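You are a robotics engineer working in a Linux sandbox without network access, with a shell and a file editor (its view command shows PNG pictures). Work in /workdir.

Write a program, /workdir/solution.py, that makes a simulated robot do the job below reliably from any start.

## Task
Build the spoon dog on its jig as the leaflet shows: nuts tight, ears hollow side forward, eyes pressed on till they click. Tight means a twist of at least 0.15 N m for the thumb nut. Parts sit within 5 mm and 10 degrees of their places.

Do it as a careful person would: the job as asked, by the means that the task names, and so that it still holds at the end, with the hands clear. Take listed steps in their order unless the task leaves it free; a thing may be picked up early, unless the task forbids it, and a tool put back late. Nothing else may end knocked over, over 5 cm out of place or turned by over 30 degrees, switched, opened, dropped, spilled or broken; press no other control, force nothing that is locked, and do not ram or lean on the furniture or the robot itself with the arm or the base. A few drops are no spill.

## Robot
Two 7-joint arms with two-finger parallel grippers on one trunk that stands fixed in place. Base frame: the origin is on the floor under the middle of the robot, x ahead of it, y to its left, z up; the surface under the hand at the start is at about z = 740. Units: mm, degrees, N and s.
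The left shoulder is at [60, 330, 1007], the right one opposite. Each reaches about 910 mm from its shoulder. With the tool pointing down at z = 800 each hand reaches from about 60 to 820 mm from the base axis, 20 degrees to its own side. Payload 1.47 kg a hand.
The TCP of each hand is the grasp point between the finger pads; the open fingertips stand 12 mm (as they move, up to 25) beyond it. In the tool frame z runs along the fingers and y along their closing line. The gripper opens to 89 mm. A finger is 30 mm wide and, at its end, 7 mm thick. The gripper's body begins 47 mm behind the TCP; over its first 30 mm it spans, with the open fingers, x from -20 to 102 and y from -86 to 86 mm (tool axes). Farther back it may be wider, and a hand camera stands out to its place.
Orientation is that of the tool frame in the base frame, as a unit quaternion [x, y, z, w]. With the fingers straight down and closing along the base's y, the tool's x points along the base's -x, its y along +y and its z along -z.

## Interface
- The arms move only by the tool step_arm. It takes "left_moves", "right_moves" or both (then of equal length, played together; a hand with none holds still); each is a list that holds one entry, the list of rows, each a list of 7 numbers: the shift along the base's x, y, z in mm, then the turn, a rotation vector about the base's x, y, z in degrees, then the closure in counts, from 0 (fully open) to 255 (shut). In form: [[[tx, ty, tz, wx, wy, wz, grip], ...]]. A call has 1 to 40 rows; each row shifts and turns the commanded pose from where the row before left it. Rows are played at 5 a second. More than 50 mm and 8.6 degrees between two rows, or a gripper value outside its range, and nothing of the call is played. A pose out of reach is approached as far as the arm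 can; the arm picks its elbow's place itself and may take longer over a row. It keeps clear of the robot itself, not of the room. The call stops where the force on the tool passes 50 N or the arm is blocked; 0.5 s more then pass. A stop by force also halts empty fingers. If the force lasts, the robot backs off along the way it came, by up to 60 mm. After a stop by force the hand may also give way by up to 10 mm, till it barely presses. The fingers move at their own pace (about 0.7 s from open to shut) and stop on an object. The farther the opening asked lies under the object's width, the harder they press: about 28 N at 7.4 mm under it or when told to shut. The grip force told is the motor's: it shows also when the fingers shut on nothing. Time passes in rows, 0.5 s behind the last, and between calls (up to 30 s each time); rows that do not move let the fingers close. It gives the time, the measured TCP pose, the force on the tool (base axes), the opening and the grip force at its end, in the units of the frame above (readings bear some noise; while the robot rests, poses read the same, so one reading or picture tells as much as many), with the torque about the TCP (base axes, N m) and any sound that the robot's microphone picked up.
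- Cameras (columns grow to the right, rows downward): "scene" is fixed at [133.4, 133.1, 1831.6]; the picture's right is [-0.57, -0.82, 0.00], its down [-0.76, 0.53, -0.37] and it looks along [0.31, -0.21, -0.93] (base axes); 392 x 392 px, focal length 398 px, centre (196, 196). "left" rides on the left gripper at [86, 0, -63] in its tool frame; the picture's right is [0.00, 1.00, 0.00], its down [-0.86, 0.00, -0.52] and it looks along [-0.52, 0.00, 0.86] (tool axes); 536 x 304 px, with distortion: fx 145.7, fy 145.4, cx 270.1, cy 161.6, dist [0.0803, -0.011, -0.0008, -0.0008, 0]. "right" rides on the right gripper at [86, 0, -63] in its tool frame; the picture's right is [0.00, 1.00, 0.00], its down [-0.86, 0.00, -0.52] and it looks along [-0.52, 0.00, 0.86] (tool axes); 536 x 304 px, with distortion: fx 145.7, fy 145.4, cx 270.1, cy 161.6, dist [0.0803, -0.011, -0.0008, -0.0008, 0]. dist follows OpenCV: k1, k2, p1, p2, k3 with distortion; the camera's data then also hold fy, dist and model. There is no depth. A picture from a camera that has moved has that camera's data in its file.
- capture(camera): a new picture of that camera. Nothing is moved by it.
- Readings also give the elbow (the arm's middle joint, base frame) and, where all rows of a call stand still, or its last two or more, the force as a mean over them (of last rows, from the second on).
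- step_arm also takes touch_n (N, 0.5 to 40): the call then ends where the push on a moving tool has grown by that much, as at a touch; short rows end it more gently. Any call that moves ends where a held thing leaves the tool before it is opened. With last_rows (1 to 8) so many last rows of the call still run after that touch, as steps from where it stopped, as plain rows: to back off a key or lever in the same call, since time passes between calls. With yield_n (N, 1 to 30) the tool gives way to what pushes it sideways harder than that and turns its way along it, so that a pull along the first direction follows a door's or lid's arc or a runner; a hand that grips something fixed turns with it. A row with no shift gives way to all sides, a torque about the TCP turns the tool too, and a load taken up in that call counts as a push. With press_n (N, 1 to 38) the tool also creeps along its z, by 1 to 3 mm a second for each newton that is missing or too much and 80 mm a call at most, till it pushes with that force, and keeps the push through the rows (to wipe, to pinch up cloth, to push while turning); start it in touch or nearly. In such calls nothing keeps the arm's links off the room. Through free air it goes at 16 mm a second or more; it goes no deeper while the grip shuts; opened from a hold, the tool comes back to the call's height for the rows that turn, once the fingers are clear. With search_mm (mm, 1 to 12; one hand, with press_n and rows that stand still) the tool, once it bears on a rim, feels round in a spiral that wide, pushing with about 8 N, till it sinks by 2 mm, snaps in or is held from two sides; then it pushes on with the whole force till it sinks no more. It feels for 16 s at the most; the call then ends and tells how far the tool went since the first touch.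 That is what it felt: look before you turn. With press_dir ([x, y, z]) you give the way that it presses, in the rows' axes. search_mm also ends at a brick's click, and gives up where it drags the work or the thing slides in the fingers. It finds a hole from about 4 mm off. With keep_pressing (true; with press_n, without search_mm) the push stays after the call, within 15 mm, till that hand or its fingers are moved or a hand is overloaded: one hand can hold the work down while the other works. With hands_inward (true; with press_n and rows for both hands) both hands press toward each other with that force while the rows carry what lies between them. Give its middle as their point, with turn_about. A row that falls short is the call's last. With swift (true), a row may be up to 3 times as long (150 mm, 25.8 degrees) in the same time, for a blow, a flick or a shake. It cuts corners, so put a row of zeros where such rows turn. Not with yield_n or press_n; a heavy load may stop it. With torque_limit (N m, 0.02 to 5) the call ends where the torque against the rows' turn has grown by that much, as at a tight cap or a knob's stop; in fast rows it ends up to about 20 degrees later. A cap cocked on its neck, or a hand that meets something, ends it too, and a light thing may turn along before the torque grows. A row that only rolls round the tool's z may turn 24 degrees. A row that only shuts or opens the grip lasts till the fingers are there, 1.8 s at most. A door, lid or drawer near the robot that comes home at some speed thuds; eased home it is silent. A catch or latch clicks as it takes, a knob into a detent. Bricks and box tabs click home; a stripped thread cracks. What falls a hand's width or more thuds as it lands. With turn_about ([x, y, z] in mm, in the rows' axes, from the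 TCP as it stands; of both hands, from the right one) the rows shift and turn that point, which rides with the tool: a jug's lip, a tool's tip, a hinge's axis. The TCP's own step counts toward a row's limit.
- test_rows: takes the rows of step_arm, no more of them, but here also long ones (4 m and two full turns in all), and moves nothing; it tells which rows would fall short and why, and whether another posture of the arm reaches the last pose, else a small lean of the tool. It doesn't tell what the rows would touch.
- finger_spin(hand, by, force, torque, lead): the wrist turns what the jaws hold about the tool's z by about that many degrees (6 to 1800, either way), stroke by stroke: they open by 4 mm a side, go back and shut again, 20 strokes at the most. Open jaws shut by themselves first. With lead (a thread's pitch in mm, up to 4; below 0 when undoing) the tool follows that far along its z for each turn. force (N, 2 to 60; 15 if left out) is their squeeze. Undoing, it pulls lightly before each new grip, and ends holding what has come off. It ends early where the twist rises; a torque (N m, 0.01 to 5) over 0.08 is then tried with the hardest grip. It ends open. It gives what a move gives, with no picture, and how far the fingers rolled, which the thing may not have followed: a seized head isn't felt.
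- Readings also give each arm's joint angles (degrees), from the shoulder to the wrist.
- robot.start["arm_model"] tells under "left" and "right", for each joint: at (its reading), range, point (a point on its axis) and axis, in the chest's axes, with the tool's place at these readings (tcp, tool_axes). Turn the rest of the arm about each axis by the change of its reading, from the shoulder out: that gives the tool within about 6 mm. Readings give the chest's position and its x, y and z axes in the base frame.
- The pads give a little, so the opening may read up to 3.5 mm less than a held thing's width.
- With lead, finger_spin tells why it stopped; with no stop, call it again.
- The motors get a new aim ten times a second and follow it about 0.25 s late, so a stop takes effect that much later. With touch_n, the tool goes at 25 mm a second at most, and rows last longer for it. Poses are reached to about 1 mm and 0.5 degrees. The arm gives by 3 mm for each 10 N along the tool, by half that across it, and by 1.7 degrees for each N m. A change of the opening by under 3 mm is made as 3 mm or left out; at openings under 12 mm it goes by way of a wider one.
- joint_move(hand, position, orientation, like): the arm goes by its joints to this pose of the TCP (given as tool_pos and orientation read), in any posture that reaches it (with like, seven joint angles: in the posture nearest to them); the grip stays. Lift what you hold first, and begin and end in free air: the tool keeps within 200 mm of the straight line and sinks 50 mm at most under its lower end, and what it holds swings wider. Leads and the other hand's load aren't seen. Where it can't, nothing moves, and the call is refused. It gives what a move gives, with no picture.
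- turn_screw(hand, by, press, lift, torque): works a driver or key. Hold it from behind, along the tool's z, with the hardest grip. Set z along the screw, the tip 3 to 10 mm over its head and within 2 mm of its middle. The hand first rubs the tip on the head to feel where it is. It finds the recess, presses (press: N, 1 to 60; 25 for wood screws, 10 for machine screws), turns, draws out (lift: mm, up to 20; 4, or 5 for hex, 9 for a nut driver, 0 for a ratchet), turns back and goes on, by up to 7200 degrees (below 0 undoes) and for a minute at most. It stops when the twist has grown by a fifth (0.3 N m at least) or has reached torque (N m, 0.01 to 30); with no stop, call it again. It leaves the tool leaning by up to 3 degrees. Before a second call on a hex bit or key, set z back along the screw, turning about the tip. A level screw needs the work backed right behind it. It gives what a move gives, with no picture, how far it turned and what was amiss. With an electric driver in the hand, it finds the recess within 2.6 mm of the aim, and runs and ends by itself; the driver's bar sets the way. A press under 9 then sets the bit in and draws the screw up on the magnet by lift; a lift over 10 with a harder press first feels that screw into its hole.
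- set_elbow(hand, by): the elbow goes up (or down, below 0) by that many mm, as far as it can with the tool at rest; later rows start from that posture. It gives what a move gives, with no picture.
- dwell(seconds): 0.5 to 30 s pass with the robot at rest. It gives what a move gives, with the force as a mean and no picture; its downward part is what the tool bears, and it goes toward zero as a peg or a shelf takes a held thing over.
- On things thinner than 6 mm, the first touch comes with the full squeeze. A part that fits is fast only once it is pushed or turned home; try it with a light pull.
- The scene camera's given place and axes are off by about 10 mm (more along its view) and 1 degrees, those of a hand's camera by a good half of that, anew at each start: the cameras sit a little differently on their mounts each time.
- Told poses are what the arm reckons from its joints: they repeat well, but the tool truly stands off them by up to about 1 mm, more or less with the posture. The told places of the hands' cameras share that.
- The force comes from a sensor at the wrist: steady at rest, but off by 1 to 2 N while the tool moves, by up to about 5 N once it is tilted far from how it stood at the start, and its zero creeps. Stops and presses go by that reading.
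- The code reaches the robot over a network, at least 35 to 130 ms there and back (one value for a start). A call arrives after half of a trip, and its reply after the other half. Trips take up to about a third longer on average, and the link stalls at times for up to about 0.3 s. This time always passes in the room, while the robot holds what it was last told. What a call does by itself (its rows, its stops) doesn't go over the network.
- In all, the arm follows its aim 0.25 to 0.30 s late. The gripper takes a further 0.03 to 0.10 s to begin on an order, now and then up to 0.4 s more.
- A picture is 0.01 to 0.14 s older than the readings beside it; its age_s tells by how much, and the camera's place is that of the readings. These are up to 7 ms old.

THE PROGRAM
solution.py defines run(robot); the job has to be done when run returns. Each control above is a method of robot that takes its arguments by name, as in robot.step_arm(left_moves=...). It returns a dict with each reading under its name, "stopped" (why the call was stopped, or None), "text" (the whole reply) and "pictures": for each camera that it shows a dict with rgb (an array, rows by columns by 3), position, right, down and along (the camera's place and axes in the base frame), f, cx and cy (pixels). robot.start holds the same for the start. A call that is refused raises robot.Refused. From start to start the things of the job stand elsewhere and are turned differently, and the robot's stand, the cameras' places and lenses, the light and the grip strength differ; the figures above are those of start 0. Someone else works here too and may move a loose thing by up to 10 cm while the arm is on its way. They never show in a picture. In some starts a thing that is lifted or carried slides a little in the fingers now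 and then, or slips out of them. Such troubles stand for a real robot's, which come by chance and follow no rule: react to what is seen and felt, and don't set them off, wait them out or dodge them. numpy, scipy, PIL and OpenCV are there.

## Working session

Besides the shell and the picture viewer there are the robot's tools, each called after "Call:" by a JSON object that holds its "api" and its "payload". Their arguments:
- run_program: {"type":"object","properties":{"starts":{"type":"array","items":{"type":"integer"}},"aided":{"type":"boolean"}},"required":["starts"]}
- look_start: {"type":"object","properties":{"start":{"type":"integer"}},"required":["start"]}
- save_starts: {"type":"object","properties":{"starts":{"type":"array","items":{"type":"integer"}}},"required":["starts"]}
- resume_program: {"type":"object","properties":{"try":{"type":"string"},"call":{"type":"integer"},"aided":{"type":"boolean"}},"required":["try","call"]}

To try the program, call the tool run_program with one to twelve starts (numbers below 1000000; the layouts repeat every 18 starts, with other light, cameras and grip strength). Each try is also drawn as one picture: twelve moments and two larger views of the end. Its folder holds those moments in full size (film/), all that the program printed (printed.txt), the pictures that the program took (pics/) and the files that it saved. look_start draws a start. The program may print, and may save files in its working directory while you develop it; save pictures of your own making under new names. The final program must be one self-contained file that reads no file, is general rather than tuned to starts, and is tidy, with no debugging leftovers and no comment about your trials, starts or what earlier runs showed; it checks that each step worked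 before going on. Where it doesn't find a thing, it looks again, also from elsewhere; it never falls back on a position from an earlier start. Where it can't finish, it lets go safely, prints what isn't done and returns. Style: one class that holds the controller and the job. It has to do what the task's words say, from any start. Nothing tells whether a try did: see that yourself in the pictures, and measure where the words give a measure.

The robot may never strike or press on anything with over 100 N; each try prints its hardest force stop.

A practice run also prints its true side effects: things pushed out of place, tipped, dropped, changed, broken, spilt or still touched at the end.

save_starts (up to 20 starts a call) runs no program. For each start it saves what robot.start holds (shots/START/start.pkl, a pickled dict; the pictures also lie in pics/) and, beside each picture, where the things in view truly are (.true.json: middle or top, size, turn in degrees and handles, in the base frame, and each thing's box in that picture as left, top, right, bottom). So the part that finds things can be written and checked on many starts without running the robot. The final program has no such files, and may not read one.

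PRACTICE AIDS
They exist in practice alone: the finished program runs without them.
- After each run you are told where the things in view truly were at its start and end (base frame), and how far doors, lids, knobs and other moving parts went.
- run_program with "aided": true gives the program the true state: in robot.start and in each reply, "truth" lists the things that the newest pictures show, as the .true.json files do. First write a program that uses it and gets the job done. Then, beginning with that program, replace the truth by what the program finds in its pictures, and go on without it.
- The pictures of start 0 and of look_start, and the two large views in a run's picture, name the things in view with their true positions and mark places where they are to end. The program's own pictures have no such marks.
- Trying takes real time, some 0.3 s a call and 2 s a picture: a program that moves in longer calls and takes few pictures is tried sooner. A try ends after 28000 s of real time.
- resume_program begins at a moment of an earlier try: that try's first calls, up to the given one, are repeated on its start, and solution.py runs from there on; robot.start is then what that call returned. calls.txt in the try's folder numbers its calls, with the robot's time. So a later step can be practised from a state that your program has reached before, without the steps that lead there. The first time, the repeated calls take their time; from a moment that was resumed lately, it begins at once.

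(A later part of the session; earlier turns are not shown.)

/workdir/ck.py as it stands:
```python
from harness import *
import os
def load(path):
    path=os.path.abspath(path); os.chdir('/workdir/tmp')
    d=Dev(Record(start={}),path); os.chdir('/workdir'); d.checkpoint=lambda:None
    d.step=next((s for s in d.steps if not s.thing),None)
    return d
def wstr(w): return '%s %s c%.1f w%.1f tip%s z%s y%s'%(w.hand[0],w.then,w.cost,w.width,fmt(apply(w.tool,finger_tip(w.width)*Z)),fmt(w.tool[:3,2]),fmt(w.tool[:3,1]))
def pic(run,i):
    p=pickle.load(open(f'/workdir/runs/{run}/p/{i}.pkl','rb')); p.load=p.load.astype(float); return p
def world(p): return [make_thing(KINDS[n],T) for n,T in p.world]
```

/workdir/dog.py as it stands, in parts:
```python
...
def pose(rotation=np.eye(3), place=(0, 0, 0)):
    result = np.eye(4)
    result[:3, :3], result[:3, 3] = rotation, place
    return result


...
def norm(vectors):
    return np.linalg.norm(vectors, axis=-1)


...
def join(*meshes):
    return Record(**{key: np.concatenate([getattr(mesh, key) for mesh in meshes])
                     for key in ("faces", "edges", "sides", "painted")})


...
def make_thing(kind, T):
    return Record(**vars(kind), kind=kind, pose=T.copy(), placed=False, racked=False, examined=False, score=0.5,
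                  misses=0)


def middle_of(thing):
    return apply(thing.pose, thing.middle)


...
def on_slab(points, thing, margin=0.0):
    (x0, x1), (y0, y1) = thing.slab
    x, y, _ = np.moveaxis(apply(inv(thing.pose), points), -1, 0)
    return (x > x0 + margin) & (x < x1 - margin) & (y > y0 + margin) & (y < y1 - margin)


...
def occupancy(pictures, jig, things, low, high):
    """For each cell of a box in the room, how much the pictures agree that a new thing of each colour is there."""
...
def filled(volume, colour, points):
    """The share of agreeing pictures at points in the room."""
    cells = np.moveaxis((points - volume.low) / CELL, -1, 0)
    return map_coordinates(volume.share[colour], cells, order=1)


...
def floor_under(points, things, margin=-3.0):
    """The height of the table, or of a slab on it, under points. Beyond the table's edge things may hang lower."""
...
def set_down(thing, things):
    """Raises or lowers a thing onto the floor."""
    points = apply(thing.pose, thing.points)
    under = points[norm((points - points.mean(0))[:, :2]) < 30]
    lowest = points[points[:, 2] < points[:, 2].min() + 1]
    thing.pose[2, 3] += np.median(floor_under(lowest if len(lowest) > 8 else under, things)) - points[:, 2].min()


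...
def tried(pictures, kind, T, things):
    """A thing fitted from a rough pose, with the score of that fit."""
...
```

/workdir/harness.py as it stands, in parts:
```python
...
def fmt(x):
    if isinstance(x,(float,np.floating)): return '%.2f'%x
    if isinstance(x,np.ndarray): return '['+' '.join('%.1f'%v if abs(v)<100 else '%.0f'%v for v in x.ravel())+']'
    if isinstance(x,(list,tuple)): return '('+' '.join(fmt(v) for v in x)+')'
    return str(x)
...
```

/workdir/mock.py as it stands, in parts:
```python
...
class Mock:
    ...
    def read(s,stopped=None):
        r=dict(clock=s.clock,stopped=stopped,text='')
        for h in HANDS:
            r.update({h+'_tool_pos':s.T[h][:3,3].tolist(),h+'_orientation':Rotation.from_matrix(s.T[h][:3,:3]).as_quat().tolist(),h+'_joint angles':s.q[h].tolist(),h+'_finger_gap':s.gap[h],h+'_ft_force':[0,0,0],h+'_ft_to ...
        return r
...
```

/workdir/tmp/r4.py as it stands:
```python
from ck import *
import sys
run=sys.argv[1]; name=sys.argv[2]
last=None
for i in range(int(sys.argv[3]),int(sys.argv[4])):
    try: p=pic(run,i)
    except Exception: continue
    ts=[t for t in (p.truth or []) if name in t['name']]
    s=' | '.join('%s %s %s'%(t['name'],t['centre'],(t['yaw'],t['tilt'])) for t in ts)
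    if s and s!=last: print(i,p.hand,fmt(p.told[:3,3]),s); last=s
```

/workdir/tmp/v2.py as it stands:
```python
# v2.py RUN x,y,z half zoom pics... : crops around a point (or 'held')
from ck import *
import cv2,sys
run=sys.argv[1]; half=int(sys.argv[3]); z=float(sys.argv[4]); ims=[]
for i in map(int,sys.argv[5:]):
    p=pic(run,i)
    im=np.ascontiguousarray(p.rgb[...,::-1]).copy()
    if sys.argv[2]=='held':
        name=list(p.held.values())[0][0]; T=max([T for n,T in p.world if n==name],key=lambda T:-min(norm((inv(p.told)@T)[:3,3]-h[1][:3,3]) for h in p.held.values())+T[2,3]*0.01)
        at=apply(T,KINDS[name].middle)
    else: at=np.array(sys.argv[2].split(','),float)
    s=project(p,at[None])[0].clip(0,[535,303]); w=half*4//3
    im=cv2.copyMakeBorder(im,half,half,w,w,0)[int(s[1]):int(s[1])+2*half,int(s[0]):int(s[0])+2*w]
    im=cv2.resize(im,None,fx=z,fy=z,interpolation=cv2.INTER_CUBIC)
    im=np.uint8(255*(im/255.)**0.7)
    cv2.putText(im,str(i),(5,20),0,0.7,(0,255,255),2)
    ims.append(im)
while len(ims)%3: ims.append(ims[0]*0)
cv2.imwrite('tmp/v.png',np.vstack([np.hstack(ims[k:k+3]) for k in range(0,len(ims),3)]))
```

```bash
cd /workdir; export OPENBLAS_NUM_THREADS=1 OMP_NUM_THREADS=1; W=200 X="agree\|elbow\|route\|board\|watch\|absent" ./lg 044_start79 631 70; ./py tmp/r4.py 044_start79 eye 0 350 | cut -c1-200; ./py tmp/r4.py 044_start79 jig 0 1; cat src/f_find.py | sed -n 130,253p
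```

```text
[631 p184] inspect left eye 0.82 39 [0.3 0.0 0.4] [-0.6 -0.5 0.2]
[631 p184] ===== right eye
[639 p188] found ()
[664 p200] found ()
[687 p209] found ((eye 0.41 [520 78.0 759]))
[693 p212] closely eye 0.41 0.54 [520 76.9 759] up [0.0 -0.3 -1.0] moved 10.96
[693 p212]    truth [-0.4 -1.1 1.2] tilt 163.20 0
[693 p212] way eye left put down 5.16 width 11.60 tip [0.0 5.2 -0.8] z [0.0 0.9 0.5] leans (44)
[701 p215] locate eye 0.43 was 0.54 [1.1 1.3 2.1 -4.6 -11.9 0.7]
[701 p215] TROUBLE no room for the fingers at the eye
[701 p215] nudge eye left 6.48 [36.0 0.0 0.0] z [0.0 0.7 -0.7] x [-1.0 0.0 -0.0]
[708 p218] locate eye 0.42 was 0.54 [-0.5 -1.3 -0.1 -5.2 2.7 -0.9]
[712 p218]   at start True [-0.2 -3.1 3.4]
[713 p218]   pushed [40.4 -0.2 -0.3] [-0.4 0.0 0.2]
[716 p218] TROUBLE the eye had to be pushed from where it lay
[726 p222] found ()
[751 p234] found ()
[776 p243] found ((eye 0.46 [526 82.0 759]))
[783 p246] closely eye 0.46 0.43 [526 82.6 759] up [0.0 0.0 1.0] moved 0.65
[783 p246]    truth [-0.5 0.6 1.2] tilt 0.02 0
[783 p246] nudge eye left 4.18 [52.2 -14.0 0.0] z [0.0 0.7 -0.7] x [1.0 -0.0 0.0]
[790 p249] locate eye 0.51 was 0.43 [-0.4 0.2 -1.8 0.0 -0.0 0.3]
[794 p249]   at start True [-0.3 -1.4 0.9]
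[795 p249]   pushed [57.7 -14.7 0.2] [0.0 0.2 0.0]
[798 p249] TROUBLE the eye had to be pushed from where it lay
[809 p253] found ()
[809 p253] tight right -13.16 [0.0 36.3] 225.10
[835 p265] found ()
[859 p274] found ((eye 0.46 [528 85.0 759]))
[866 p277] closely eye 0.46 0.41 [527 85.5 759] up [0.0 -0.0 1.0] moved 1.02
[866 p277]    truth [-0.5 0.5 1.2] tilt 0.00 0
[867 p277] nudge eye right 16.44 [4.5 7.8 0.0] z [-0.5 0.5 -0.7] x [0.7 0.7 -0.1]
[874 p280] locate eye 0.54 was 0.41 [-0.7 0.9 -1.4 -0.0 0.0 0.3]
[878 p280]   at start False [0.3 -0.3 -0.6]
[879 p280]   pushed [7.1 11.9 0.5] [0.9 -1.2 -0.4]
[882 p280] TROUBLE the eye had to be pushed from where it lay
[891 p284] found ()
[916 p296] found ()
[937 p305] found ()
[958 p314] found ()
[967 p318] found ()
[967 p318] tight left 4.39 [0.0 16.6] 378.87
[995 p330] found ()
[1020 p339] found ()
[1038 p348] found ((eye 0.36 [526 91.0 759]))
[1044 p351] closely eye 0.36 0.40 [527 90.4 759] up [0.0 -0.0 1.0] moved 1.02
[1044 p351]    truth [0.2 -0.6 1.2] tilt 0.01 0
[1044 p351] TROUBLE there is no way to bring the eye to its place
[1052 p355] found ()
[1052 p355] tight left -31.56 [0.0 167] 678.88
[1078 p367] found ()
[1099 p376] found ()
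[1117 p385] found ((eye 0.34 [528 91.0 759]))
[1123 p388] closely eye 0.34 0.41 [527 90.4 759] up [-0.0 -0.0 1.0] moved 1.16
[1123 p388]    truth [-0.3 -0.6 1.2] tilt 0.00 0
[1123 p388] TROUBLE there is no way to bring the eye to its place
[1131 p392] found ()
[1131 p392] tight left -1.87 [0.0 30.0] 628.56
[1157 p404] found ()
[1176 p413] found ()
[1196 p422] found ((eye 0.32 [528 91.0 759]))
[1202 p425] closely eye 0.32 0.36 [543 84.6 759] up [0.5 -0.9 0.1] moved 19.11
[1202 p425]    truth [16.5 -6.4 1.2] tilt 83.36 0
[1202 p425] TROUBLE there is no way to bring the eye to its place
[1202 p425] STOPPED Traceback (most recent call last):
[1203 p425] END 393 MB
0 left [370 90.1 1070] bead eye [520.0, 78.0, 758.0] (-136.0, 0)
7 right [451 175 911] bead eye [520.0, 78.0, 758.0] (-136.0, 0) | bead eye [294.0, -264.0, 746.0] (-148.0, 0)
8 right [504 192 907] bead eye [520.0, 78.0, 758.0] (-136.0, 0)
9 right [524 157 903] bead eye [520.0, 78.0, 758.0] (-136.0, 0) | bead eye [294.0, -264.0, 746.0] (-148.0, 0)
22 right [651 -57.2 893] bead eye [520.0, 78.0, 758.0] (-136.0, 0)
30 right [596 -65.6 901] bead eye [520.0, 78.0, 758.0] (-136.0, 0) | bead eye [294.0, -264.0, 746.0] (-148.0, 0)
33 right [553 -116 889] bead eye [520.0, 78.0, 758.0] (-136.0, 0)
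40 right [653 -28.7 881] bead eye [520.0, 78.0, 758.0] (-136.0, 0) | bead eye [294.0, -264.0, 746.0] (-148.0, 0)
41 right [671 -252 837] bead eye [520.0, 78.0, 758.0] (-136.0, 0)
42 right [646 -26.5 881] bead eye [520.0, 78.0, 758.0] (-136.0, 0) | bead eye [294.0, -264.0, 746.0] (-148.0, 0)
48 left [476 155 926] bead eye [520.0, 78.0, 758.0] (-136.0, 0)
49 left [521 204 901] bead eye [520.0, 78.0, 758.0] (-136.0, 0) | bead eye [294.0, -264.0, 746.0] (-148.0, 0)
50 right [403 160 882] bead eye [520.0, 78.0, 758.0] (-136.0, 0)
51 right [596 58.2 992] bead eye [520.0, 78.0, 758.0] (-136.0, 0) | bead eye [294.0, -264.0, 746.0] (-148.0, 0)
53 left [476 155 906] bead eye [520.0, 78.0, 758.0] (-136.0, 0)
57 left [535 264 948] bead eye [520.0, 78.0, 758.0] (-136.0, 0) | bead eye [294.0, -264.0, 746.0] (-148.0, 0)
58 left [580 187 948] bead eye [520.0, 78.0, 758.0] (-136.0, 0)
62 left [491 240 931] bead eye [520.0, 78.0, 758.0] (-136.0, 0) | bead eye [294.0, -264.0, 746.0] (-148.0, 0)
63 left [580 188 933] bead eye [520.0, 78.0, 758.0] (-136.0, 0)
64 left [392 -74.9 902] bead eye [520.0, 78.0, 758.0] (-136.0, 0) | bead eye [294.0, -264.0, 746.0] (-148.0, 0)
70 right [381 102 938] bead eye [520.0, 78.0, 758.0] (-136.0, 0)
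71 right [561 14.0 826] bead eye [520.0, 78.0, 758.0] (-136.0, 0) | bead eye [294.0, -264.0, 746.0] (-148.0, 0)
76 right [513 -243 888] bead eye [520.0, 78.0, 758.0] (-136.0, 0)
77 right [465 159 936] bead eye [520.0, 78.0, 758.0] (-136.0, 0) | bead eye [294.0, -264.0, 746.0] (-148.0, 0)
80 left [449 301 897] bead eye [520.0, 78.0, 758.0] (-136.0, 0)
82 right [459 158 902] bead eye [294.0, -264.0, 746.0] (-148.0, 0)
87 right [525 97.9 951] bead eye [520.0, 78.0, 758.0] (-136.0, 0)
92 right [586 103 931] bead eye [294.0, -264.0, 746.0] (-148.0, 0)
93 right [521 39.5 932] bead eye [520.0, 78.0, 758.0] (-136.0, 0)
104 right [363 -210 847] bead eye [520.0, 78.0, 758.0] (-136.0, 0) | bead eye [294.0, -264.0, 746.0] (-148.0, 0)
107 right [561 148 976] bead eye [520.0, 78.0, 758.0] (-136.0, 0)
122 left [472 251 957] bead eye [520.0, 78.0, 758.0] (-136.0, 0) | bead eye [294.0, -264.0, 746.0] (-148.0, 0)
124 right [648 -167 818] bead eye [520.0, 78.0, 758.0] (-136.0, 0)
125 right [734 -145 818] bead eye [294.0, -264.0, 746.0] (-148.0, 0)
127 right [460 72.0 952] bead eye [520.0, 78.0, 758.0] (-136.0, 0)
150 right [522 177 1007] bead eye [294.0, -264.0, 746.0] (-148.0, 0)
151 right [393 264 919] bead eye [520.0, 78.0, 758.0] (-136.0, 0)
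181 right [417 211 991] bead eye [510.0, 307.0, 927.0] (92.0, 0)
182 left [580 298 945] bead eye [512.0, 305.0, 904.0] (92.0, 0)
187 left [456 264 921] bead eye [520.0, 78.0, 758.0] (-136.0, 0)
188 left [378 566 926] bead eye [512.0, 305.0, 904.0] (92.0, 0)
194 left [362 -8.3 925] bead eye [520.0, 78.0, 758.0] (-136.0, 0)
212 left [474 46.7 853] bead eye [520.0, 78.0, 758.0] (-136.0, 0) | bead eye [512.0, 305.0, 904.0] (92.0, 0)
213 left [563 24.5 884] bead eye [520.0, 78.0, 758.0] (-136.0, 0)
214 left [517 53.6 796] bead eye [520.0, 78.0, 758.0] (-136.0, 0) | bead eye [512.0, 305.0, 904.0] (92.0, 0)
215 left [545 17.0 888] bead eye [520.0, 78.0, 758.0] (-136.0, 0)
218 left [473 -57.9 882] bead eye [526.0, 82.0, 758.0] (-135.0, 0)
220 left [637 145 897] bead eye [526.0, 82.0, 758.0] (-135.0, 0) | bead eye [512.0, 305.0, 904.0] (92.0, 0)
221 left [508 155 897] bead eye [526.0, 82.0, 758.0] (-135.0, 0)
222 left [346 529 900] bead eye [526.0, 82.0, 758.0] (-135.0, 0) | bead eye [512.0, 305.0, 904.0] (92.0, 0)
227 left [370 194 926] bead eye [526.0, 82.0, 758.0] (-135.0, 0)
228 left [369 4.1 926] bead eye [526.0, 82.0, 758.0] (-135.0, 0) | bead eye [512.0, 305.0, 904.0] (92.0, 0)
229 left [475 -14.1 900] bead eye [526.0, 82.0, 758.0] (-135.0, 0)
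238 left [535 22.3 840] bead eye [526.0, 82.0, 758.0] (-135.0, 0) | bead eye [512.0, 305.0, 904.0] (92.0, 0)
241 left [592 24.8 848] bead eye [526.0, 82.0, 758.0] (-135.0, 0)
249 left [636 21.1 876] bead eye [528.0, 85.0, 758.0] (-135.0, 0) | bead eye [513.0, 305.0, 904.0] (92.0, 0)
250 left [632 138 877] bead eye [528.0, 85.0, 758.0] (-135.0, 0)
257 left [364 578 907] bead eye [528.0, 85.0, 758.0] (-135.0, 0) | bead eye [513.0, 305.0, 904.0] (92.0, 0)
262 left [362 201 908] bead eye [528.0, 85.0, 758.0] (-135.0, 0)
266 left [422 18.9 837] bead eye [528.0, 85.0, 758.0] (-135.0, 0) | bead eye [513.0, 305.0, 904.0] (92.0, 0)
269 left [514 -2.7 835] bead eye [528.0, 85.0, 758.0] (-135.0, 0)
272 left [546 -25.7 836] bead eye [528.0, 85.0, 758.0] (-135.0, 0) | bead eye [513.0, 305.0, 904.0] (92.0, 0)
274 left [446 36.0 890] bead eye [528.0, 85.0, 758.0] (-135.0, 0)
280 left [462 13.7 877] bead eye [527.0, 91.0, 758.0] (-134.0, 0)
293 right [712 -218 906] bead eye [513.0, 305.0, 904.0] (92.0, 0)
295 right [376 -197 907] bead eye [527.0, 91.0, 758.0] (-134.0, 0)
298 left [384 18.7 836] bead eye [527.0, 91.0, 758.0] (-134.0, 0) | bead eye [513.0, 305.0, 904.0] (92.0, 0)
299 left [512 5.0 835] bead eye [527.0, 91.0, 758.0] (-134.0, 0)
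300 left [531 21.5 841] bead eye [527.0, 91.0, 758.0] (-134.0, 0) | bead eye [513.0, 305.0, 904.0] (92.0, 0)
302 left [592 33.3 849] bead eye [527.0, 91.0, 758.0] (-134.0, 0)
307 right [584 -60.4 837] bead eye [513.0, 305.0, 904.0] (92.0, 0)
308 right [612 -39.2 850] bead eye [527.0, 91.0, 758.0] (-134.0, 0)
314 left [342 94.5 848] bead eye [527.0, 91.0, 758.0] (-134.0, 0) | bead eye [513.0, 305.0, 904.0] (92.0, 0)
315 left [466 146 848] bead eye [527.0, 91.0, 758.0] (-134.0, 0)
317 left [395 234 882] bead eye [527.0, 91.0, 758.0] (-134.0, 0) | bead eye [513.0, 305.0, 904.0] (92.0, 0)
321 left [475 399 901] bead eye [527.0, 91.0, 758.0] (-134.0, 0)
323 left [258 105 900] bead eye [527.0, 91.0, 758.0] (-134.0, 0) | bead eye [513.0, 305.0, 904.0] (92.0, 0)
325 left [385 1.5 901] bead eye [527.0, 91.0, 758.0] (-134.0, 0)
331 left [438 59.0 849] bead eye [513.0, 305.0, 904.0] (92.0, 0)
333 left [505 3.1 835] bead eye [527.0, 91.0, 758.0] (-134.0, 0)
334 left [522 2.2 835] bead eye [527.0, 91.0, 758.0] (-134.0, 0) | bead eye [513.0, 305.0, 904.0] (92.0, 0)
335 right [647 -7.4 871] bead eye [527.0, 91.0, 758.0] (-134.0, 0)
336 right [642 -39.9 838] bead eye [527.0, 91.0, 758.0] (-134.0, 0) | bead eye [513.0, 305.0, 904.0] (92.0, 0)
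337 left [602 59.0 848] bead eye [527.0, 91.0, 758.0] (-134.0, 0)
339 left [456 -1.7 876] bead eye [527.0, 91.0, 758.0] (-134.0, 0) | bead eye [513.0, 305.0, 904.0] (92.0, 0)
340 left [458 -0.7 877] bead eye [527.0, 91.0, 758.0] (-134.0, 0)
342 left [534 19.1 841] bead eye [527.0, 91.0, 758.0] (-134.0, 0) | bead eye [513.0, 305.0, 904.0] (92.0, 0)
345 left [602 44.9 868] bead eye [527.0, 91.0, 758.0] (-134.0, 0)
def nearest_pictures(pictures, body, count):
    """The pictures that show most of a body."""
    points = apply(body.pose, body.points[::len(body.points) // 30 + 1])
    worth = []
    for picture in pictures:
        spots = project(picture, points)
        seen = in_frame(picture, spots) * sample(in_sight(picture), spots[None], cv2.INTER_NEAREST)[0]
        worth.append((seen / norm(points - camera(picture)[:3, 3])).mean())
    return [pictures[number] for number in np.argsort(worth)[::-1][:count] if worth[number] > 0]


def find_board(pictures, kind, jig, known):
    """The wooden board of that kind on the table, beside the known ones, or None."""
    maps = []
    for picture in pictures:
        colour = colours(picture)
        maps.append(np.float32(colour[..., 0] < -0.35) - (colour[..., 0] > 0.2))
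    ground = ground_at(TABLE + 10)
    free = np.all([on_table(ground, jig, -30)] + [~on_slab(ground, board, -5) for board in known], 0)
    match, T = best_slab(np.where(free, blend(pictures, maps, ground), np.float32(-1)), kind.slab, range(-120, -59, 2))
    if match < 0.7:
        return None
    board = make_thing(kind, shift(0, 0, TABLE + 10) @ T)
    board.score = fit(nearest_pictures(pictures, board, 5), board, np.array([3, 3, 0.03, 0.01, 0.01, 1.5]))
    return board if board.score > 0.2 else None


def drawn(picture, shapes):
    """The pixels on and close to convex shapes that are given by their corners in the picture."""
    mask = np.zeros(picture.rgb.shape[:2], np.uint8)
    for corners in shapes:
        if corners.min() > -999:
            cv2.fillConvexPoly(mask, np.int32(corners + 0.5), 1)
    return cv2.dilate(mask, cv2.getStructuringElement(cv2.MORPH_ELLIPSE, (5, 5)))


def covered(picture, things):
    """The pixels that these things take up, all but the level tops of slabs."""
    shapes = []
    for thing in things:
        faces = apply(thing.pose, thing.mesh.faces)
        if thing.slab:
            faces = faces[(thing.mesh.faces[..., 2].max(1) > 1) | ~on_slab(faces, thing, -1).all(1)]
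        if thing.kind is not LEAFLET:
            shapes += list(project(picture, faces))
        elif ((spots := project(picture, apply(thing.pose, thing.points))) > -999).any():
            shapes.append(cv2.convexHull(np.float32(spots[spots[:, 0] > -999])))
    return drawn(picture, shapes)


def surfaces(picture, jig, things):
    """For each pixel, 1 where the bare table should show, 2 and more for the slabs' tops, else 0."""
    height, width = picture.rgb.shape[:2]
    ways = rays(picture, np.mgrid[:width, :height].T).reshape(height, width, 3)
    eye = camera(picture)[:3, 3]
    ways = ways / np.maximum(-ways[..., 2:], 0.02)
    on_ground = eye + ways * (eye[2] - TABLE)
    label = on_table(on_ground, jig, 3).astype(np.uint8)
    for number, slab in enumerate(thing for thing in things if thing.slab):
        on_top = eye + ways * (eye[2] - slab.pose[2, 3])
        label[on_slab(on_ground, slab, -1) | on_slab(on_top, slab, -1)] = 0
        label[on_slab(on_top, slab, 1)] = 2 + number
    patch = np.ones((3, 3), np.uint8)
    inner = cv2.dilate(label, patch) == cv2.erode(label, patch)
    return label * inner * in_sight(picture) * (1 - covered(picture, things))


def clues(picture, jig, things):
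    """For each pixel, how much it looks like steel, brass or black that the known things don't account for,
    and whether that can be told at all."""
    label, colour = surfaces(picture, jig, things), colours(picture)
    usual = colour.copy()
    for number in np.unique(label[label > 0]):
        part = label == number
        plain = np.float32(part & (norm((colour - np.median(colour[part], 0)) * [1, 2, 0.4]) < 0.2))
        sums = cv2.blur(np.dstack([colour * plain[..., None], plain]), (31, 31))[part]
        usual[part] = (sums[:, :3] + 0.02 * np.median(colour[part], 0)) / (sums[:, 3:] + 0.02)
    blue, green, light = np.moveaxis(colour - usual, -1, 0)
    brass = np.minimum(-colour[..., 0] - 0.55, -blue - 0.12) / 0.25
    steel = (np.maximum(np.hypot(blue, 1.5 * green), 0.9 * light) - 0.12) / 0.25
    steel[drawn(picture, project(picture, apply(jig.pose, jig.mesh.edges[jig.mesh.painted]))) > 0] = 0.3
    black = np.minimum((-light - 0.15) / 0.35, (colour[..., 0] + 0.6) / 0.25)
    copper = np.minimum(-0.2 * colour[..., 0] - colour[..., 1] - 0.07, -0.2 * blue - green - 0.04) / 0.08
    maps = np.dstack([steel.clip(0, 1) * (1 - 0.7 * brass.clip(0, 1)), np.maximum(brass, copper), black, label])
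    return (maps.clip(0, 1) * (label > 0)[..., None]).astype(np.float32)


def occupancy(pictures, jig, things, low, high):
    """For each cell of a box in the room, how much the pictures agree that a new thing of each colour is there."""
    axes = [np.arange(a, b, CELL, dtype=np.float32) for a, b in zip(low, high)]
    cells = np.stack(np.meshgrid(*axes, indexing="ij"), -1)
    total = np.zeros((*cells.shape[:3], 4), np.float32)
    for picture in pictures:
        maps, view = clues(picture, jig, things), np.float32(inv(camera(picture)))
        near = np.nonzero(norm(cells[:, :, 0] - np.float32(camera(picture)[:3, 3])) < 420)
        for part in np.array_split(np.transpose(near), len(near[0]) // 8000 + 1) if len(near[0]) else ():
            points = apply(view, cells[tuple(part.T)])
            spots = pixels(picture, points)
            weight = 250 ** 2 / np.maximum(np.einsum("ijk,ijk->ij", points, points), 150 ** 2)
            total[tuple(part.T)] += sample(maps, spots) * (in_frame(picture, spots) * weight)[..., None]
    return Record(low=np.array(low, float), share=np.moveaxis(total[..., :3] / (total[..., 3:] + 0.35), -1, 0).copy())


def filled(volume, colour, points):
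    """The share of agreeing pictures at points in the room."""
    cells = np.moveaxis((points - volume.low) / CELL, -1, 0)
    return map_coordinates(volume.share[colour], cells, order=1)


def apart(kind, first, second):
    """How far a shape's points lie from where they are in another pose, likes taken as the same."""
    points = kind.points[::len(kind.points) // 40 + 1]
    return norm(apply(first @ kind.likes, points) - apply(second, points)).mean(1).min()


def distinct(kind, rated, count, least):
    """The best of rated poses that differ from each other."""
    chosen = []
    for value, T in sorted(rated, key=lambda guess: -guess[0])[:60 * count]:
        if len(chosen) < count and all(apart(kind, T, earlier) > least for _, earlier in chosen):
            chosen.append((value, T))
    return chosen
```

```bash
cd /workdir; export OPENBLAS_NUM_THREADS=1 OMP_NUM_THREADS=1; cat tmp/mock1.txt | tail -5; ./py tmp/v2.py 044_start79 520,78,758 45 3.3 7 8 9 22 30 33 40 42 48; sed -n 265,460p src/f_find.py
```

```text
def rough_poses(kind, volume, things, count, swing):
    """The poses in which a shape, lying on the floor, fills most of what the pictures agree on. With `swing`,
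    also the best of them turned about its foot, which may be all that showed against the table."""
    share = volume.share[kind.colour]
    spread = kind.points[np.unique(np.round(kind.points / (0.06 * kind.radius + 2)), axis=0, return_index=True)[1]]
    spread = np.random.default_rng(0).permutation(spread)[:150]
    anchor = spread[norm(spread[:, None] - spread).clip(0, 12).sum(1).argmin()]
    padded, rated = np.pad(share, 1), []
    for rest in kind.rests:
        rise = TABLE + apply(rest, anchor)[2] - volume.low[2]
        layers = slice(int(max(0, rise - 3) / CELL), int((rise + 17) / CELL) + 1)
        cells = np.argwhere(share[:, :, layers] > 0.35) + [0, 0, layers.start]
        cells = np.int32(cells[np.argsort(-share[tuple(cells.T)])[:8000:1 + len(cells) // 3000]])
        for yaw in range(0, 360, int(np.clip(250 / kind.radius, 4, 30))) if len(cells) else ():
            T = pose((turn(Z, yaw) @ rest)[:3, :3])
            steps, kept = np.int32(np.round(apply(T, spread - anchor) / CELL)) + 1, cells
            for used, keep in ((14, 120), (len(steps), 3)):
                at = (kept[:, None] + steps[:used]).clip(0, np.int32(padded.shape) - 1)
                merit = padded[at[..., 0], at[..., 1], at[..., 2]].mean(1)
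                best = np.argsort(-merit)[:keep]
                kept = kept[best]
            rated += [(value, shift(volume.low + cell * CELL) @ T @ shift(-anchor))
                      for value, cell in zip(merit[best], kept)]
    rated = distinct(kind, rated, 3 * count, 0.25 * kind.radius + 4)
    rated = [closer_pose(kind, volume, things, T, spread) for _, T in rated]
    poses = [T for share, T in distinct(kind, rated, count, 0.1 * kind.radius + 3) if share > 0.33]
    if swing and poses:
        points = apply(poses[0], kind.points)
        foot = shift(points[points[:, 2] < points[:, 2].min() + 12].mean(0))
        poses += [closer_pose(kind, volume, things, foot @ spin @ inv(foot) @ poses[0], spread)[1] for spin in SPINS]
    return poses


def closer_pose(kind, volume, things, T, spread):
    """How well a shape fills the volume in the best pose near that one, and that pose."""
    middle = apply(T, kind.middle)

    def poses(guesses):
        result = np.tile(np.eye(4), (len(guesses), 1, 1))
        result[:, :3, :3] = Rotation.from_rotvec(guesses[:, 3:], degrees=True).as_matrix()
        result[:, :3, 3] = middle + guesses[:, :3]
        return result @ shift(-middle) @ T

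    def merit(guesses):
        points = apply(poses(guesses), spread)
        height = (points[..., 2] - floor_under(points, things)).min(1)
        return filled(volume, kind.colour, points).mean(1) - 0.02 * np.maximum(np.abs(height - 0.5) - 2, 0)

    best = climb(merit, np.array([3, 3, 4, 5, 5, 5]), 120, 5)[None]
    return merit(best)[0], poses(best)[0]


def set_down(thing, things):
    """Raises or lowers a thing onto the floor."""
    points = apply(thing.pose, thing.points)
    under = points[norm((points - points.mean(0))[:, :2]) < 30]
    lowest = points[points[:, 2] < points[:, 2].min() + 1]
    thing.pose[2, 3] += np.median(floor_under(lowest if len(lowest) > 8 else under, things)) - points[:, 2].min()


def stands(thing):
    """Whether a thing is upright or upside down on a broad base, and so level."""
    return abs(thing.pose[2, 2]) > 0.99 and thing.kind in STEADY


def levelled(T, point):
    """A nearly upright or upside-down pose, made exactly so about one of its points."""
    up, middle = T[:3, 2] * np.sign(T[2, 2]), apply(T, point)
    return shift(middle) @ turn(np.cross(up, Z), angle(up, Z)) @ shift(-middle) @ T


def afloat(thing, things):
    """How far a thing would have to sink before it rests on something, or reaches into the floor."""
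    points = apply(thing.pose, thing.points)
    others = np.concatenate([apply(each.pose, each.points) for each in things if each is not thing])
    slopes = np.array(list(itertools.product((-0.16, -0.08, 0, 0.08, 0.16), repeat=2)))
    heights = points[:, 2] - floor_under(points, things) + slopes @ (points - points.mean(0))[:, :2].T
    above = min(heights.min(1).max(), 3 * cKDTree(others).query(points, distance_upper_bound=12)[0].min() - 2)
    return max(above, (floor_under(points, things, 2.0) - points[:, 2]).max())


def tried(pictures, kind, T, things):
    """A thing fitted from a rough pose, with the score of that fit."""
    thing = make_thing(kind, T)
    doubt = np.array([2, 2, 2, 4, 4, 3])
    if stands(thing):
        thing.pose = levelled(T, kind.middle)
        set_down(thing, things)
        doubt = np.array([2.5, 2.5, 0.7, 0.3, 0.3, 3])
    elif len(kind.likes) > 1:
        doubt = np.array([2, 2, 1, 6, 6, 10])
    thing.score = fit(nearest_pictures(pictures, thing, 5), thing, doubt, things)
    thing.score -= 0.04 * np.clip(afloat(thing, things) - 2, 0, 6)
    points = apply(thing.pose, thing.points)
    height = (points[:, 2] - floor_under(points, things, 2.0)).min()
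    thing.pose[2, 3] -= height * (height < 2)
    return thing


def small_things(pictures, kind, volume, things, count, sure):
    """For each spot of a small round kind's colour, the thing of that kind that fits there best. It is taken
    to be upright where that gives a score above `sure`."""
    size = kind.radius / CELL
    places = volume.low + CELL * np.moveaxis(np.indices((*volume.share.shape[1:3], 1))[..., 0], 0, -1)
    places[..., 2] = floor_under(places, things) + 1.3 * kind.middle[2]
    share = filled(volume, kind.colour, places)
    spots = gaussian_filter(share, 0.4 * size) - gaussian_filter(share, 1.5 * size)
    peaks = (spots == maximum_filter(spots, int(3 * size))) & (spots > 0.08)
    places = places[peaks][np.argsort(-spots[peaks])[:count + 6]]

    def best_at(place, rests):
        fitted = []
        for rest in rests:
            for yaw in range(0, 360, 360 if abs(rest[2, 2]) > 0.99 else 30):
                thing = make_thing(kind, turn(Z, yaw) @ rest)
                thing.pose[:3, 3] += place - middle_of(thing)
                set_down(thing, things)
                fitted.append(tried(pictures, kind, thing.pose, things))
        return max(fitted, key=lambda thing: thing.score)

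    result = [best_at(place, kind.rests[:1]) for place in places]
    if sum(thing.score > sure for thing in result) < count and len(kind.rests) > 1:
        for place, upright in list(zip(places, result))[:count + 1]:
            if upright.score <= sure:
                result.append(best_at(place, kind.rests[1:4]))
                result[-1].score -= 0.03
    return result


def overlaps(thing, others):
    """Whether much of a thing lies where others do."""
    taken = cKDTree(np.concatenate([apply(each.pose, each.points) for each in others]))
    return (taken.query(apply(thing.pose, thing.points), distance_upper_bound=3)[0] < 3).mean() > 0.25


def find_parts(pictures, jig, things, kinds, low, high, lowest_score, sure=0.58):
    """Things of these kinds (one for each time a kind is named) in a box of the room, as far as they are found,
    and the doubtful finds."""
    volume, found, wanted = occupancy(pictures, jig, things, low, high), [], list(kinds)
    for least in (0.48, lowest_score):
        rated, doubtful = [], []
        for kind in {kind.name: kind for kind in wanted}.values():
            if len(kind.likes) > 1:
                rated += small_things(pictures, kind, volume, things + found, wanted.count(kind), sure)
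            else:
                guesses = rough_poses(kind, volume, things, 6, least == lowest_score)
                rated += [tried(pictures, kind, T, things + found) for T in guesses]
        for thing in sorted(rated, key=lambda thing: -thing.score):
            if thing.kind not in wanted or overlaps(thing, things + found):
                continue
            if thing.score < least:
                doubtful.append(thing)
            else:
                wanted.remove(thing.kind)
                found.append(thing)
                near, points = np.zeros(volume.share.shape[1:], bool), apply(thing.pose, thing.points)
                near[tuple(np.int32((points - volume.low) / CELL + 0.5).clip(0, np.array(near.shape) - 1).T)] = True
                volume.share[:, maximum_filter(near, 7)] = 0
    return found, doubtful


def reconsidered(pictures, jig, thing, others):
    """A thing in the pose, of all that it may have about its place, that the pictures bear out best."""
    reach = 25 + 1.7 * thing.radius
    low = np.append(middle_of(thing)[:2] - reach, TABLE - 2)
    high = np.append(middle_of(thing)[:2] + reach, TABLE + TALLEST_PART + 16)
    found = find_parts(pictures, jig, others, [thing.kind], low, high, 0.27, 1.0)[0]
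    best = max([tried(pictures, thing.kind, thing.pose, others)] + found, key=lambda thing: thing.score)
    long = np.linalg.eigh(np.cov(thing.points.T))[1][:, 2]
    way, guesses = best.pose[:3, :3] @ long, []
    for rest, flip in itertools.product(thing.rests, (0, 180)):
        lies = rest[:3, :3] @ long
        yaw = np.degrees(np.arctan2(way[1], way[0]) - np.arctan2(lies[1], lies[0]))
        guess = make_thing(thing.kind, turn(Z, flip + yaw) @ rest)
        guess.pose[:3, 3] += middle_of(best) - middle_of(guess)
        set_down(guess, others)
        guesses.append(tried(pictures, thing.kind, tried(pictures, thing.kind, guess.pose, others).pose, others))
    return max([best] + guesses, key=lambda thing: thing.score)


def perched_nut(pictures, place, things):
    """A nut that lies on other things about a place, where the pictures agree on brass that isn't known, or None."""
    cells = place + CELL * np.mgrid[-20:21, -20:21, -20:13].T
    maps = [np.float32((-colours(picture)[..., 0] - 0.6) / 0.6).clip(0, 1)
            * (1 - covered(picture, [thing for thing in things if thing.kind is NUT])) for picture in pictures]
    share = gaussian_filter(blend(pictures, maps, cells.reshape(len(cells), -1, 3)).reshape(cells.shape[:3]), 2.5)
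    if share.max() < 0.42:
        return None
    middle, fits = cells[np.unravel_index(share.argmax(), share.shape)], []
    for lean, spin in itertools.product((20, 55, 90, 125, 160), SPINS[::2]):
        fits.append(make_thing(NUT, shift(middle) @ spin @ turn(Y, lean) @ shift(-NUT.middle)))
        for doubt in ((3, 3, 3, 12, 12, 12), (1.5, 1.5, 1.5, 5, 5, 5)):
            fits[-1].score = fit(pictures, fits[-1], np.array(doubt), things)
    return max(fits, key=lambda thing: thing.score)
```

View /workdir/tmp/v.png

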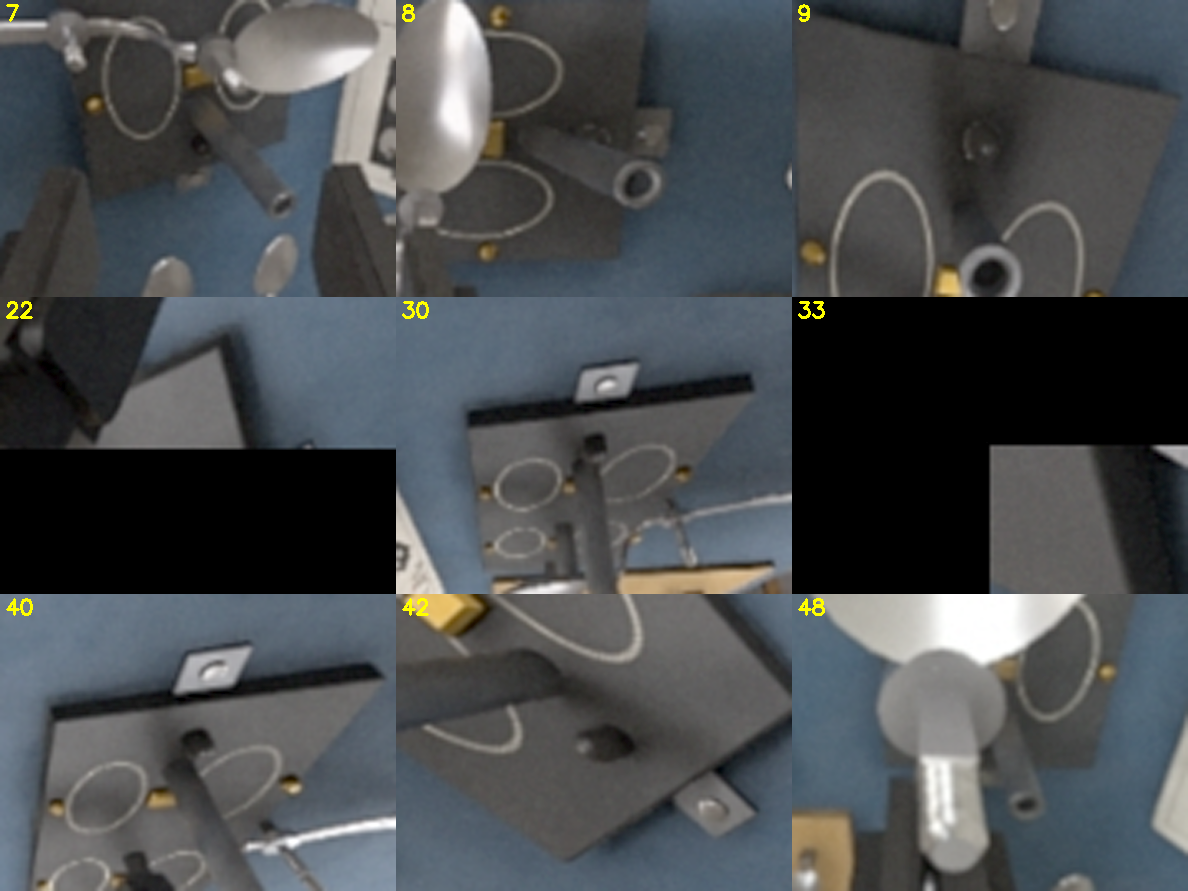

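```bash
cd /workdir; export OPENBLAS_NUM_THREADS=1 OMP_NUM_THREADS=1; cat tmp/mock1.txt | tail -5; cat > tmp/t1.py <<'E'
from ck import *
import sys
run=sys.argv[1]; d=load(f'runs/{run}/c{sys.argv[2]}.pkl'); a,b=int(sys.argv[3]),int(sys.argv[4])
ps=[pic(run,i) for i in range(a,b)]
for p in ps: p.mounts=d.mounts
tr=[np.array(t['centre']) for p in ps for t in (p.truth or []) if 'eye' in t['name']]
tr=np.unique(np.round(tr),axis=0); print(tr, d.jig.pose[:3,3])
things=[t for t in d.things if t.kind is not EYE or not on_slab(middle_of(t),d.jig)]
(x0, x1), (y0, y1) = TABLE_TOP
corner = d.jig.pose[:3, 3] * [1, 1, 0] + TABLE * Z
vol=occupancy(ps,d.jig,things,corner+(x0-8,y0-8,-2),corner+(x1,y1+8,35))
kind=EYE; volume=vol
size = kind.radius / CELL
places = volume.low + CELL * np.moveaxis(np.indices((*volume.share.shape[1:3], 1))[..., 0], 0, -1)
places[..., 2] = floor_under(places, things) + 1.3 * kind.middle[2]
share = filled(volume, kind.colour, places)
spots = gaussian_filter(share, 0.4 * size) - gaussian_filter(share, 1.5 * size)
peaks = (spots == maximum_filter(spots, int(3 * size))) & (spots > 0.03)
o=np.argsort(-spots[peaks])[:22]
for pl,s in zip(places[peaks][o],spots[peaks][o]):
    th=make_thing(EYE,np.eye(4)); th.pose[:3,3]+=pl-middle_of(th); set_down(th,things)
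    t=tried(ps,EYE,th.pose,things)
    print(fmt(pl),round(s,3),round(t.score,2),t.marks,'jig' if on_slab(pl,d.jig) else '', '<<<' if norm((tr-pl)[:,:2]).min()<6 else '')
E
./py tmp/t1.py 044_start79 107 6 26; ./py tmp/t1.py 044_start79 107 6 44
```

```text
[[ 294. -264.  746.]
 [ 520.   78.  758.]] [521.1 203.4 752.1]
[655 -7.6 748] 0.465 0.21 51  
[505 52.4 748] 0.432 0.18 30  
[533 192 761] 0.395 0.1 14 jig 
[373 92.4 748] 0.393 0.2 34  
[543 49.9 748] 0.392 0.19 46  
[840 2.4 748] 0.364 0.07 34  
[363 165 748] 0.344 0.11 36  
[460 157 761] 0.32 0.09 44 jig 
[568 52.4 748] 0.31 -0.1 31  
[523 87.4 761] 0.298 0.15 32 jig 
[518 74.9 761] 0.296 0.13 35 jig <<<
[840 -45.1 748] 0.274 0.13 34  
[450 180 748] 0.265 0.21 22  
[720 -7.6 748] 0.264 0.12 25  
[708 -7.6 748] 0.261 0.15 28  
[745 -7.6 748] 0.251 0.13 27  
[523 290 761] 0.246 0.12 21 jig 
[390 42.4 748] 0.243 0.2 35  
[345 167 748] 0.238 0.12 33  
[713 -220 748] 0.233 0.18 19  
[775 -5.1 748] 0.219 0.1 37  
[473 52.4 748] 0.218 -0.11 31  
[[ 294. -264.  746.]
 [ 520.   78.  758.]] [521.1 203.4 752.1]
[713 -218 748] 0.513 0.27 52  
[658 -5.1 748] 0.441 0.19 66  
[505 52.4 748] 0.438 -0.04 44  
[540 52.4 748] 0.413 -0.07 40  
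[363 165 748] 0.397 0.17 45  
[533 192 761] 0.397 0.1 14 jig 
[373 92.4 748] 0.371 0.27 47  
[523 72.4 761] 0.371 0.22 99 jig 
[840 2.4 748] 0.359 0.11 50  
[523 89.9 761] 0.358 0.12 59 jig 
[565 52.4 748] 0.355 -0.02 45  
[475 52.4 748] 0.334 -0.06 45  
[390 42.4 748] 0.322 0.23 47  
[460 157 761] 0.31 0.15 23 jig 
[450 180 748] 0.279 0.21 22  
[723 -5.1 748] 0.271 0.18 71  
[523 290 761] 0.246 0.12 21 jig 
[840 -45.1 748] 0.242 0.09 56  
[800 -5.1 748] 0.238 0.16 60  
[483 372 748] 0.218 0.16 49  
[468 372 748] 0.199 0.13 52  
[435 372 748] 0.198 0.13 51  
```

```bash
cd /workdir; export OPENBLAS_NUM_THREADS=1 OMP_NUM_THREADS=1; cat tmp/mock1.txt | tail -5; cat > tmp/t2.py <<'E'
import glob,re
for r in sorted(glob.glob('/workdir/runs/0[2-4]*_start*')):
    try: L=open(r+'/log.txt').read().split('\n')
    except Exception: continue
    k=[i for i,l in enumerate(L) if '===== spine' in l]
    if not k: continue
    f=[l for l in L[:k[0]] if ' found ' in l]
    eyes=re.findall(r'\(eye ([\d.]+) \[(\S+) (\S+) (\S+)\]',' '.join(f))
    n=int(r.split('start')[1])
    print(n%18, r.split('/')[-1], len(f), [(e[0],e[3]) for e in eyes])
E
./py tmp/t2.py | sort -n | awk '{print}' | grep -v " 2 \[('0\.[5-9][0-9]', '74.'), ('0\.[5-9][0-9]', '74.')\]"
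```

```text
1 021_start1 2 [('0.83', '756'), ('0.80', '747')]
1 022_start1 2 [('0.84', '756'), ('0.81', '747')]
1 024_start1 2 [('0.84', '756'), ('0.72', '747')]
1 033_start37 2 [('0.79', '756'), ('0.70', '747')]
1 035_start55 2 [('0.73', '756'), ('0.48', '747')]
1 040_start73 2 [('0.80', '756'), ('0.73', '747')]
2 044_start74 4 [('0.82', '747'), ('0.67', '747')]
7 028_start25 6 [('0.72', '747')]
7 033_start43 4 [('0.73', '747'), ('0.48', '758')]
7 035_start61 3 [('0.77', '747'), ('0.57', '758')]
7 044_start79 5 [('0.70', '747')]
8 028_start26 3 [('0.70', '747'), ('0.63', '747')]
8 033_start44 4 [('0.83', '747'), ('0.80', '747')]
9 021_start9 2 [('0.80', '747'), ('0.51', '758')]
9 022_start9 2 [('0.75', '747'), ('0.54', '758')]
9 024_start9 2 [('0.76', '747'), ('0.55', '758')]
9 033_start45 2 [('0.80', '747'), ('0.73', '758')]
9 040_start63 2 [('0.82', '747'), ('0.66', '758')]
9 044_start81 2 [('0.77', '747'), ('0.55', '758')]
12 022_start12 3 [('0.70', '747'), ('0.69', '747')]
13 044_start85 4 [('0.47', '747'), ('0.30', '747')]
14 024_start14 2 [('0.79', '756'), ('0.76', '747')]
14 035_start50 2 [('0.80', '756'), ('0.70', '747')]
14 040_start68 2 [('0.74', '756'), ('0.47', '747')]
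16 035_start52 2 [('0.83', '747'), ('0.79', '756')]
16 040_start70 2 [('0.75', '747'), ('0.72', '756')]
17 035_start53 2 [('0.73', '747'), ('0.69', '756')]
17 040_start71 2 [('0.75', '747'), ('0.67', '756')]
```

```bash
cd /workdir; export OPENBLAS_NUM_THREADS=1 OMP_NUM_THREADS=1; cat tmp/mock1.txt | tail -5; grep -n "TROUBLE\|found\|=====" runs/044_start85/log.txt | cut -c1-330 | grep -v "===== \(tail\|tongue\|skull\|hip\|shoulder\)" | head -40;  grep -n "TROUBLE" runs/044_start76/log.txt | cut -c1-200
```

```text
4:[65 t101 c21 p26] found ((left hind leg 0.59 [723 -325 795]) (nut 0.59 [251 -53.0 749]) (spine 0.58 [343 27.0 757]) (nut 0.54 [518 -113 761]) (right hind leg 0.53 [461 -299 791]) (nut 0.51 [389 -177 749]) (left front leg 0.50 [466 -419 795]) (right front leg 0.49 [627 -264 791]))
5:[65 t101 c32 p26] found ()
8:[83 t166 c48 p35] found ((eye 0.47 [529 -372 747]))
12:[106 t233 c64 p44] found ((eye 0.30 [402 -93.0 747]))
13:[106 t233 c64 p44] ===== spine
17:[108 t252 c65 p44] TROUBLE the left hand didn't get where it was sent: stopped in row 3 (left hand): the force on the tool changed by as much as was asked; the commanded pose now lies on the row's line, as far along as the tool got
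56:[190 t446 c82 p66] ===== right front leg
83:[233 t534 c95 p79] ===== right hind leg
106:[279 t645 c109 p95] ===== left front leg
127:[318 t725 c118 p108] ===== left hind leg
150:[364 t816 c133 p125] found ((left hind leg 0.49 [450 -79.0 808]))
151:[364 t816 c137 p125] found ()
154:[370 t835 c142 p128] TROUBLE the left hind leg has come off
358:[714 t1858 c221 p217] ===== neck nut
403:[775 t2134 c234 p227] ===== left eye
443:[838 t2266 c244 p240] ===== right eye
446:[849 t2283 c250 p244] found ()
452:[875 t2322 c261 p256] found ()
457:[893 t2369 c274 p265] found ()
462:[911 t2423 c288 p274] found ((eye 0.30 [405 -455 747]))
485:[946 t2512 c299 p285] TROUBLE no clear way for the left hand
489:[946 t2512 c301 p285] TROUBLE no clear way for the left hand
493:[946 t2512 c308 p285] TROUBLE no clear way for the left hand
503:[959 t2565 c318 p288] TROUBLE the eye can't be made out in the fingers
504:[963 t2574 c319 p288] TROUBLE the eye was put down
506:[972 t2589 c321 p292] found ((eye 0.65 [325 36.0 747]))
531:[1015 t2669 c328 p305] ===== left ear
558:[1057 t2757 c338 p315] ===== right ear
581:[1095 t2834 c342 p325] ===== last look
45:[144 t274 c50 p45] TROUBLE the right front leg isn't where it was
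120:[278 t547 c85 p87] TROUBLE the left hand didn't get where it was sent: it fell short
134:[297 t587 c91 p92] TROUBLE the left front leg can't be made out in the fingers
140:[304 t616 c100 p95] TROUBLE the left front leg can't be made out in the fingers
141:[308 t633 c101 p95] TROUBLE the left front leg was put down
```

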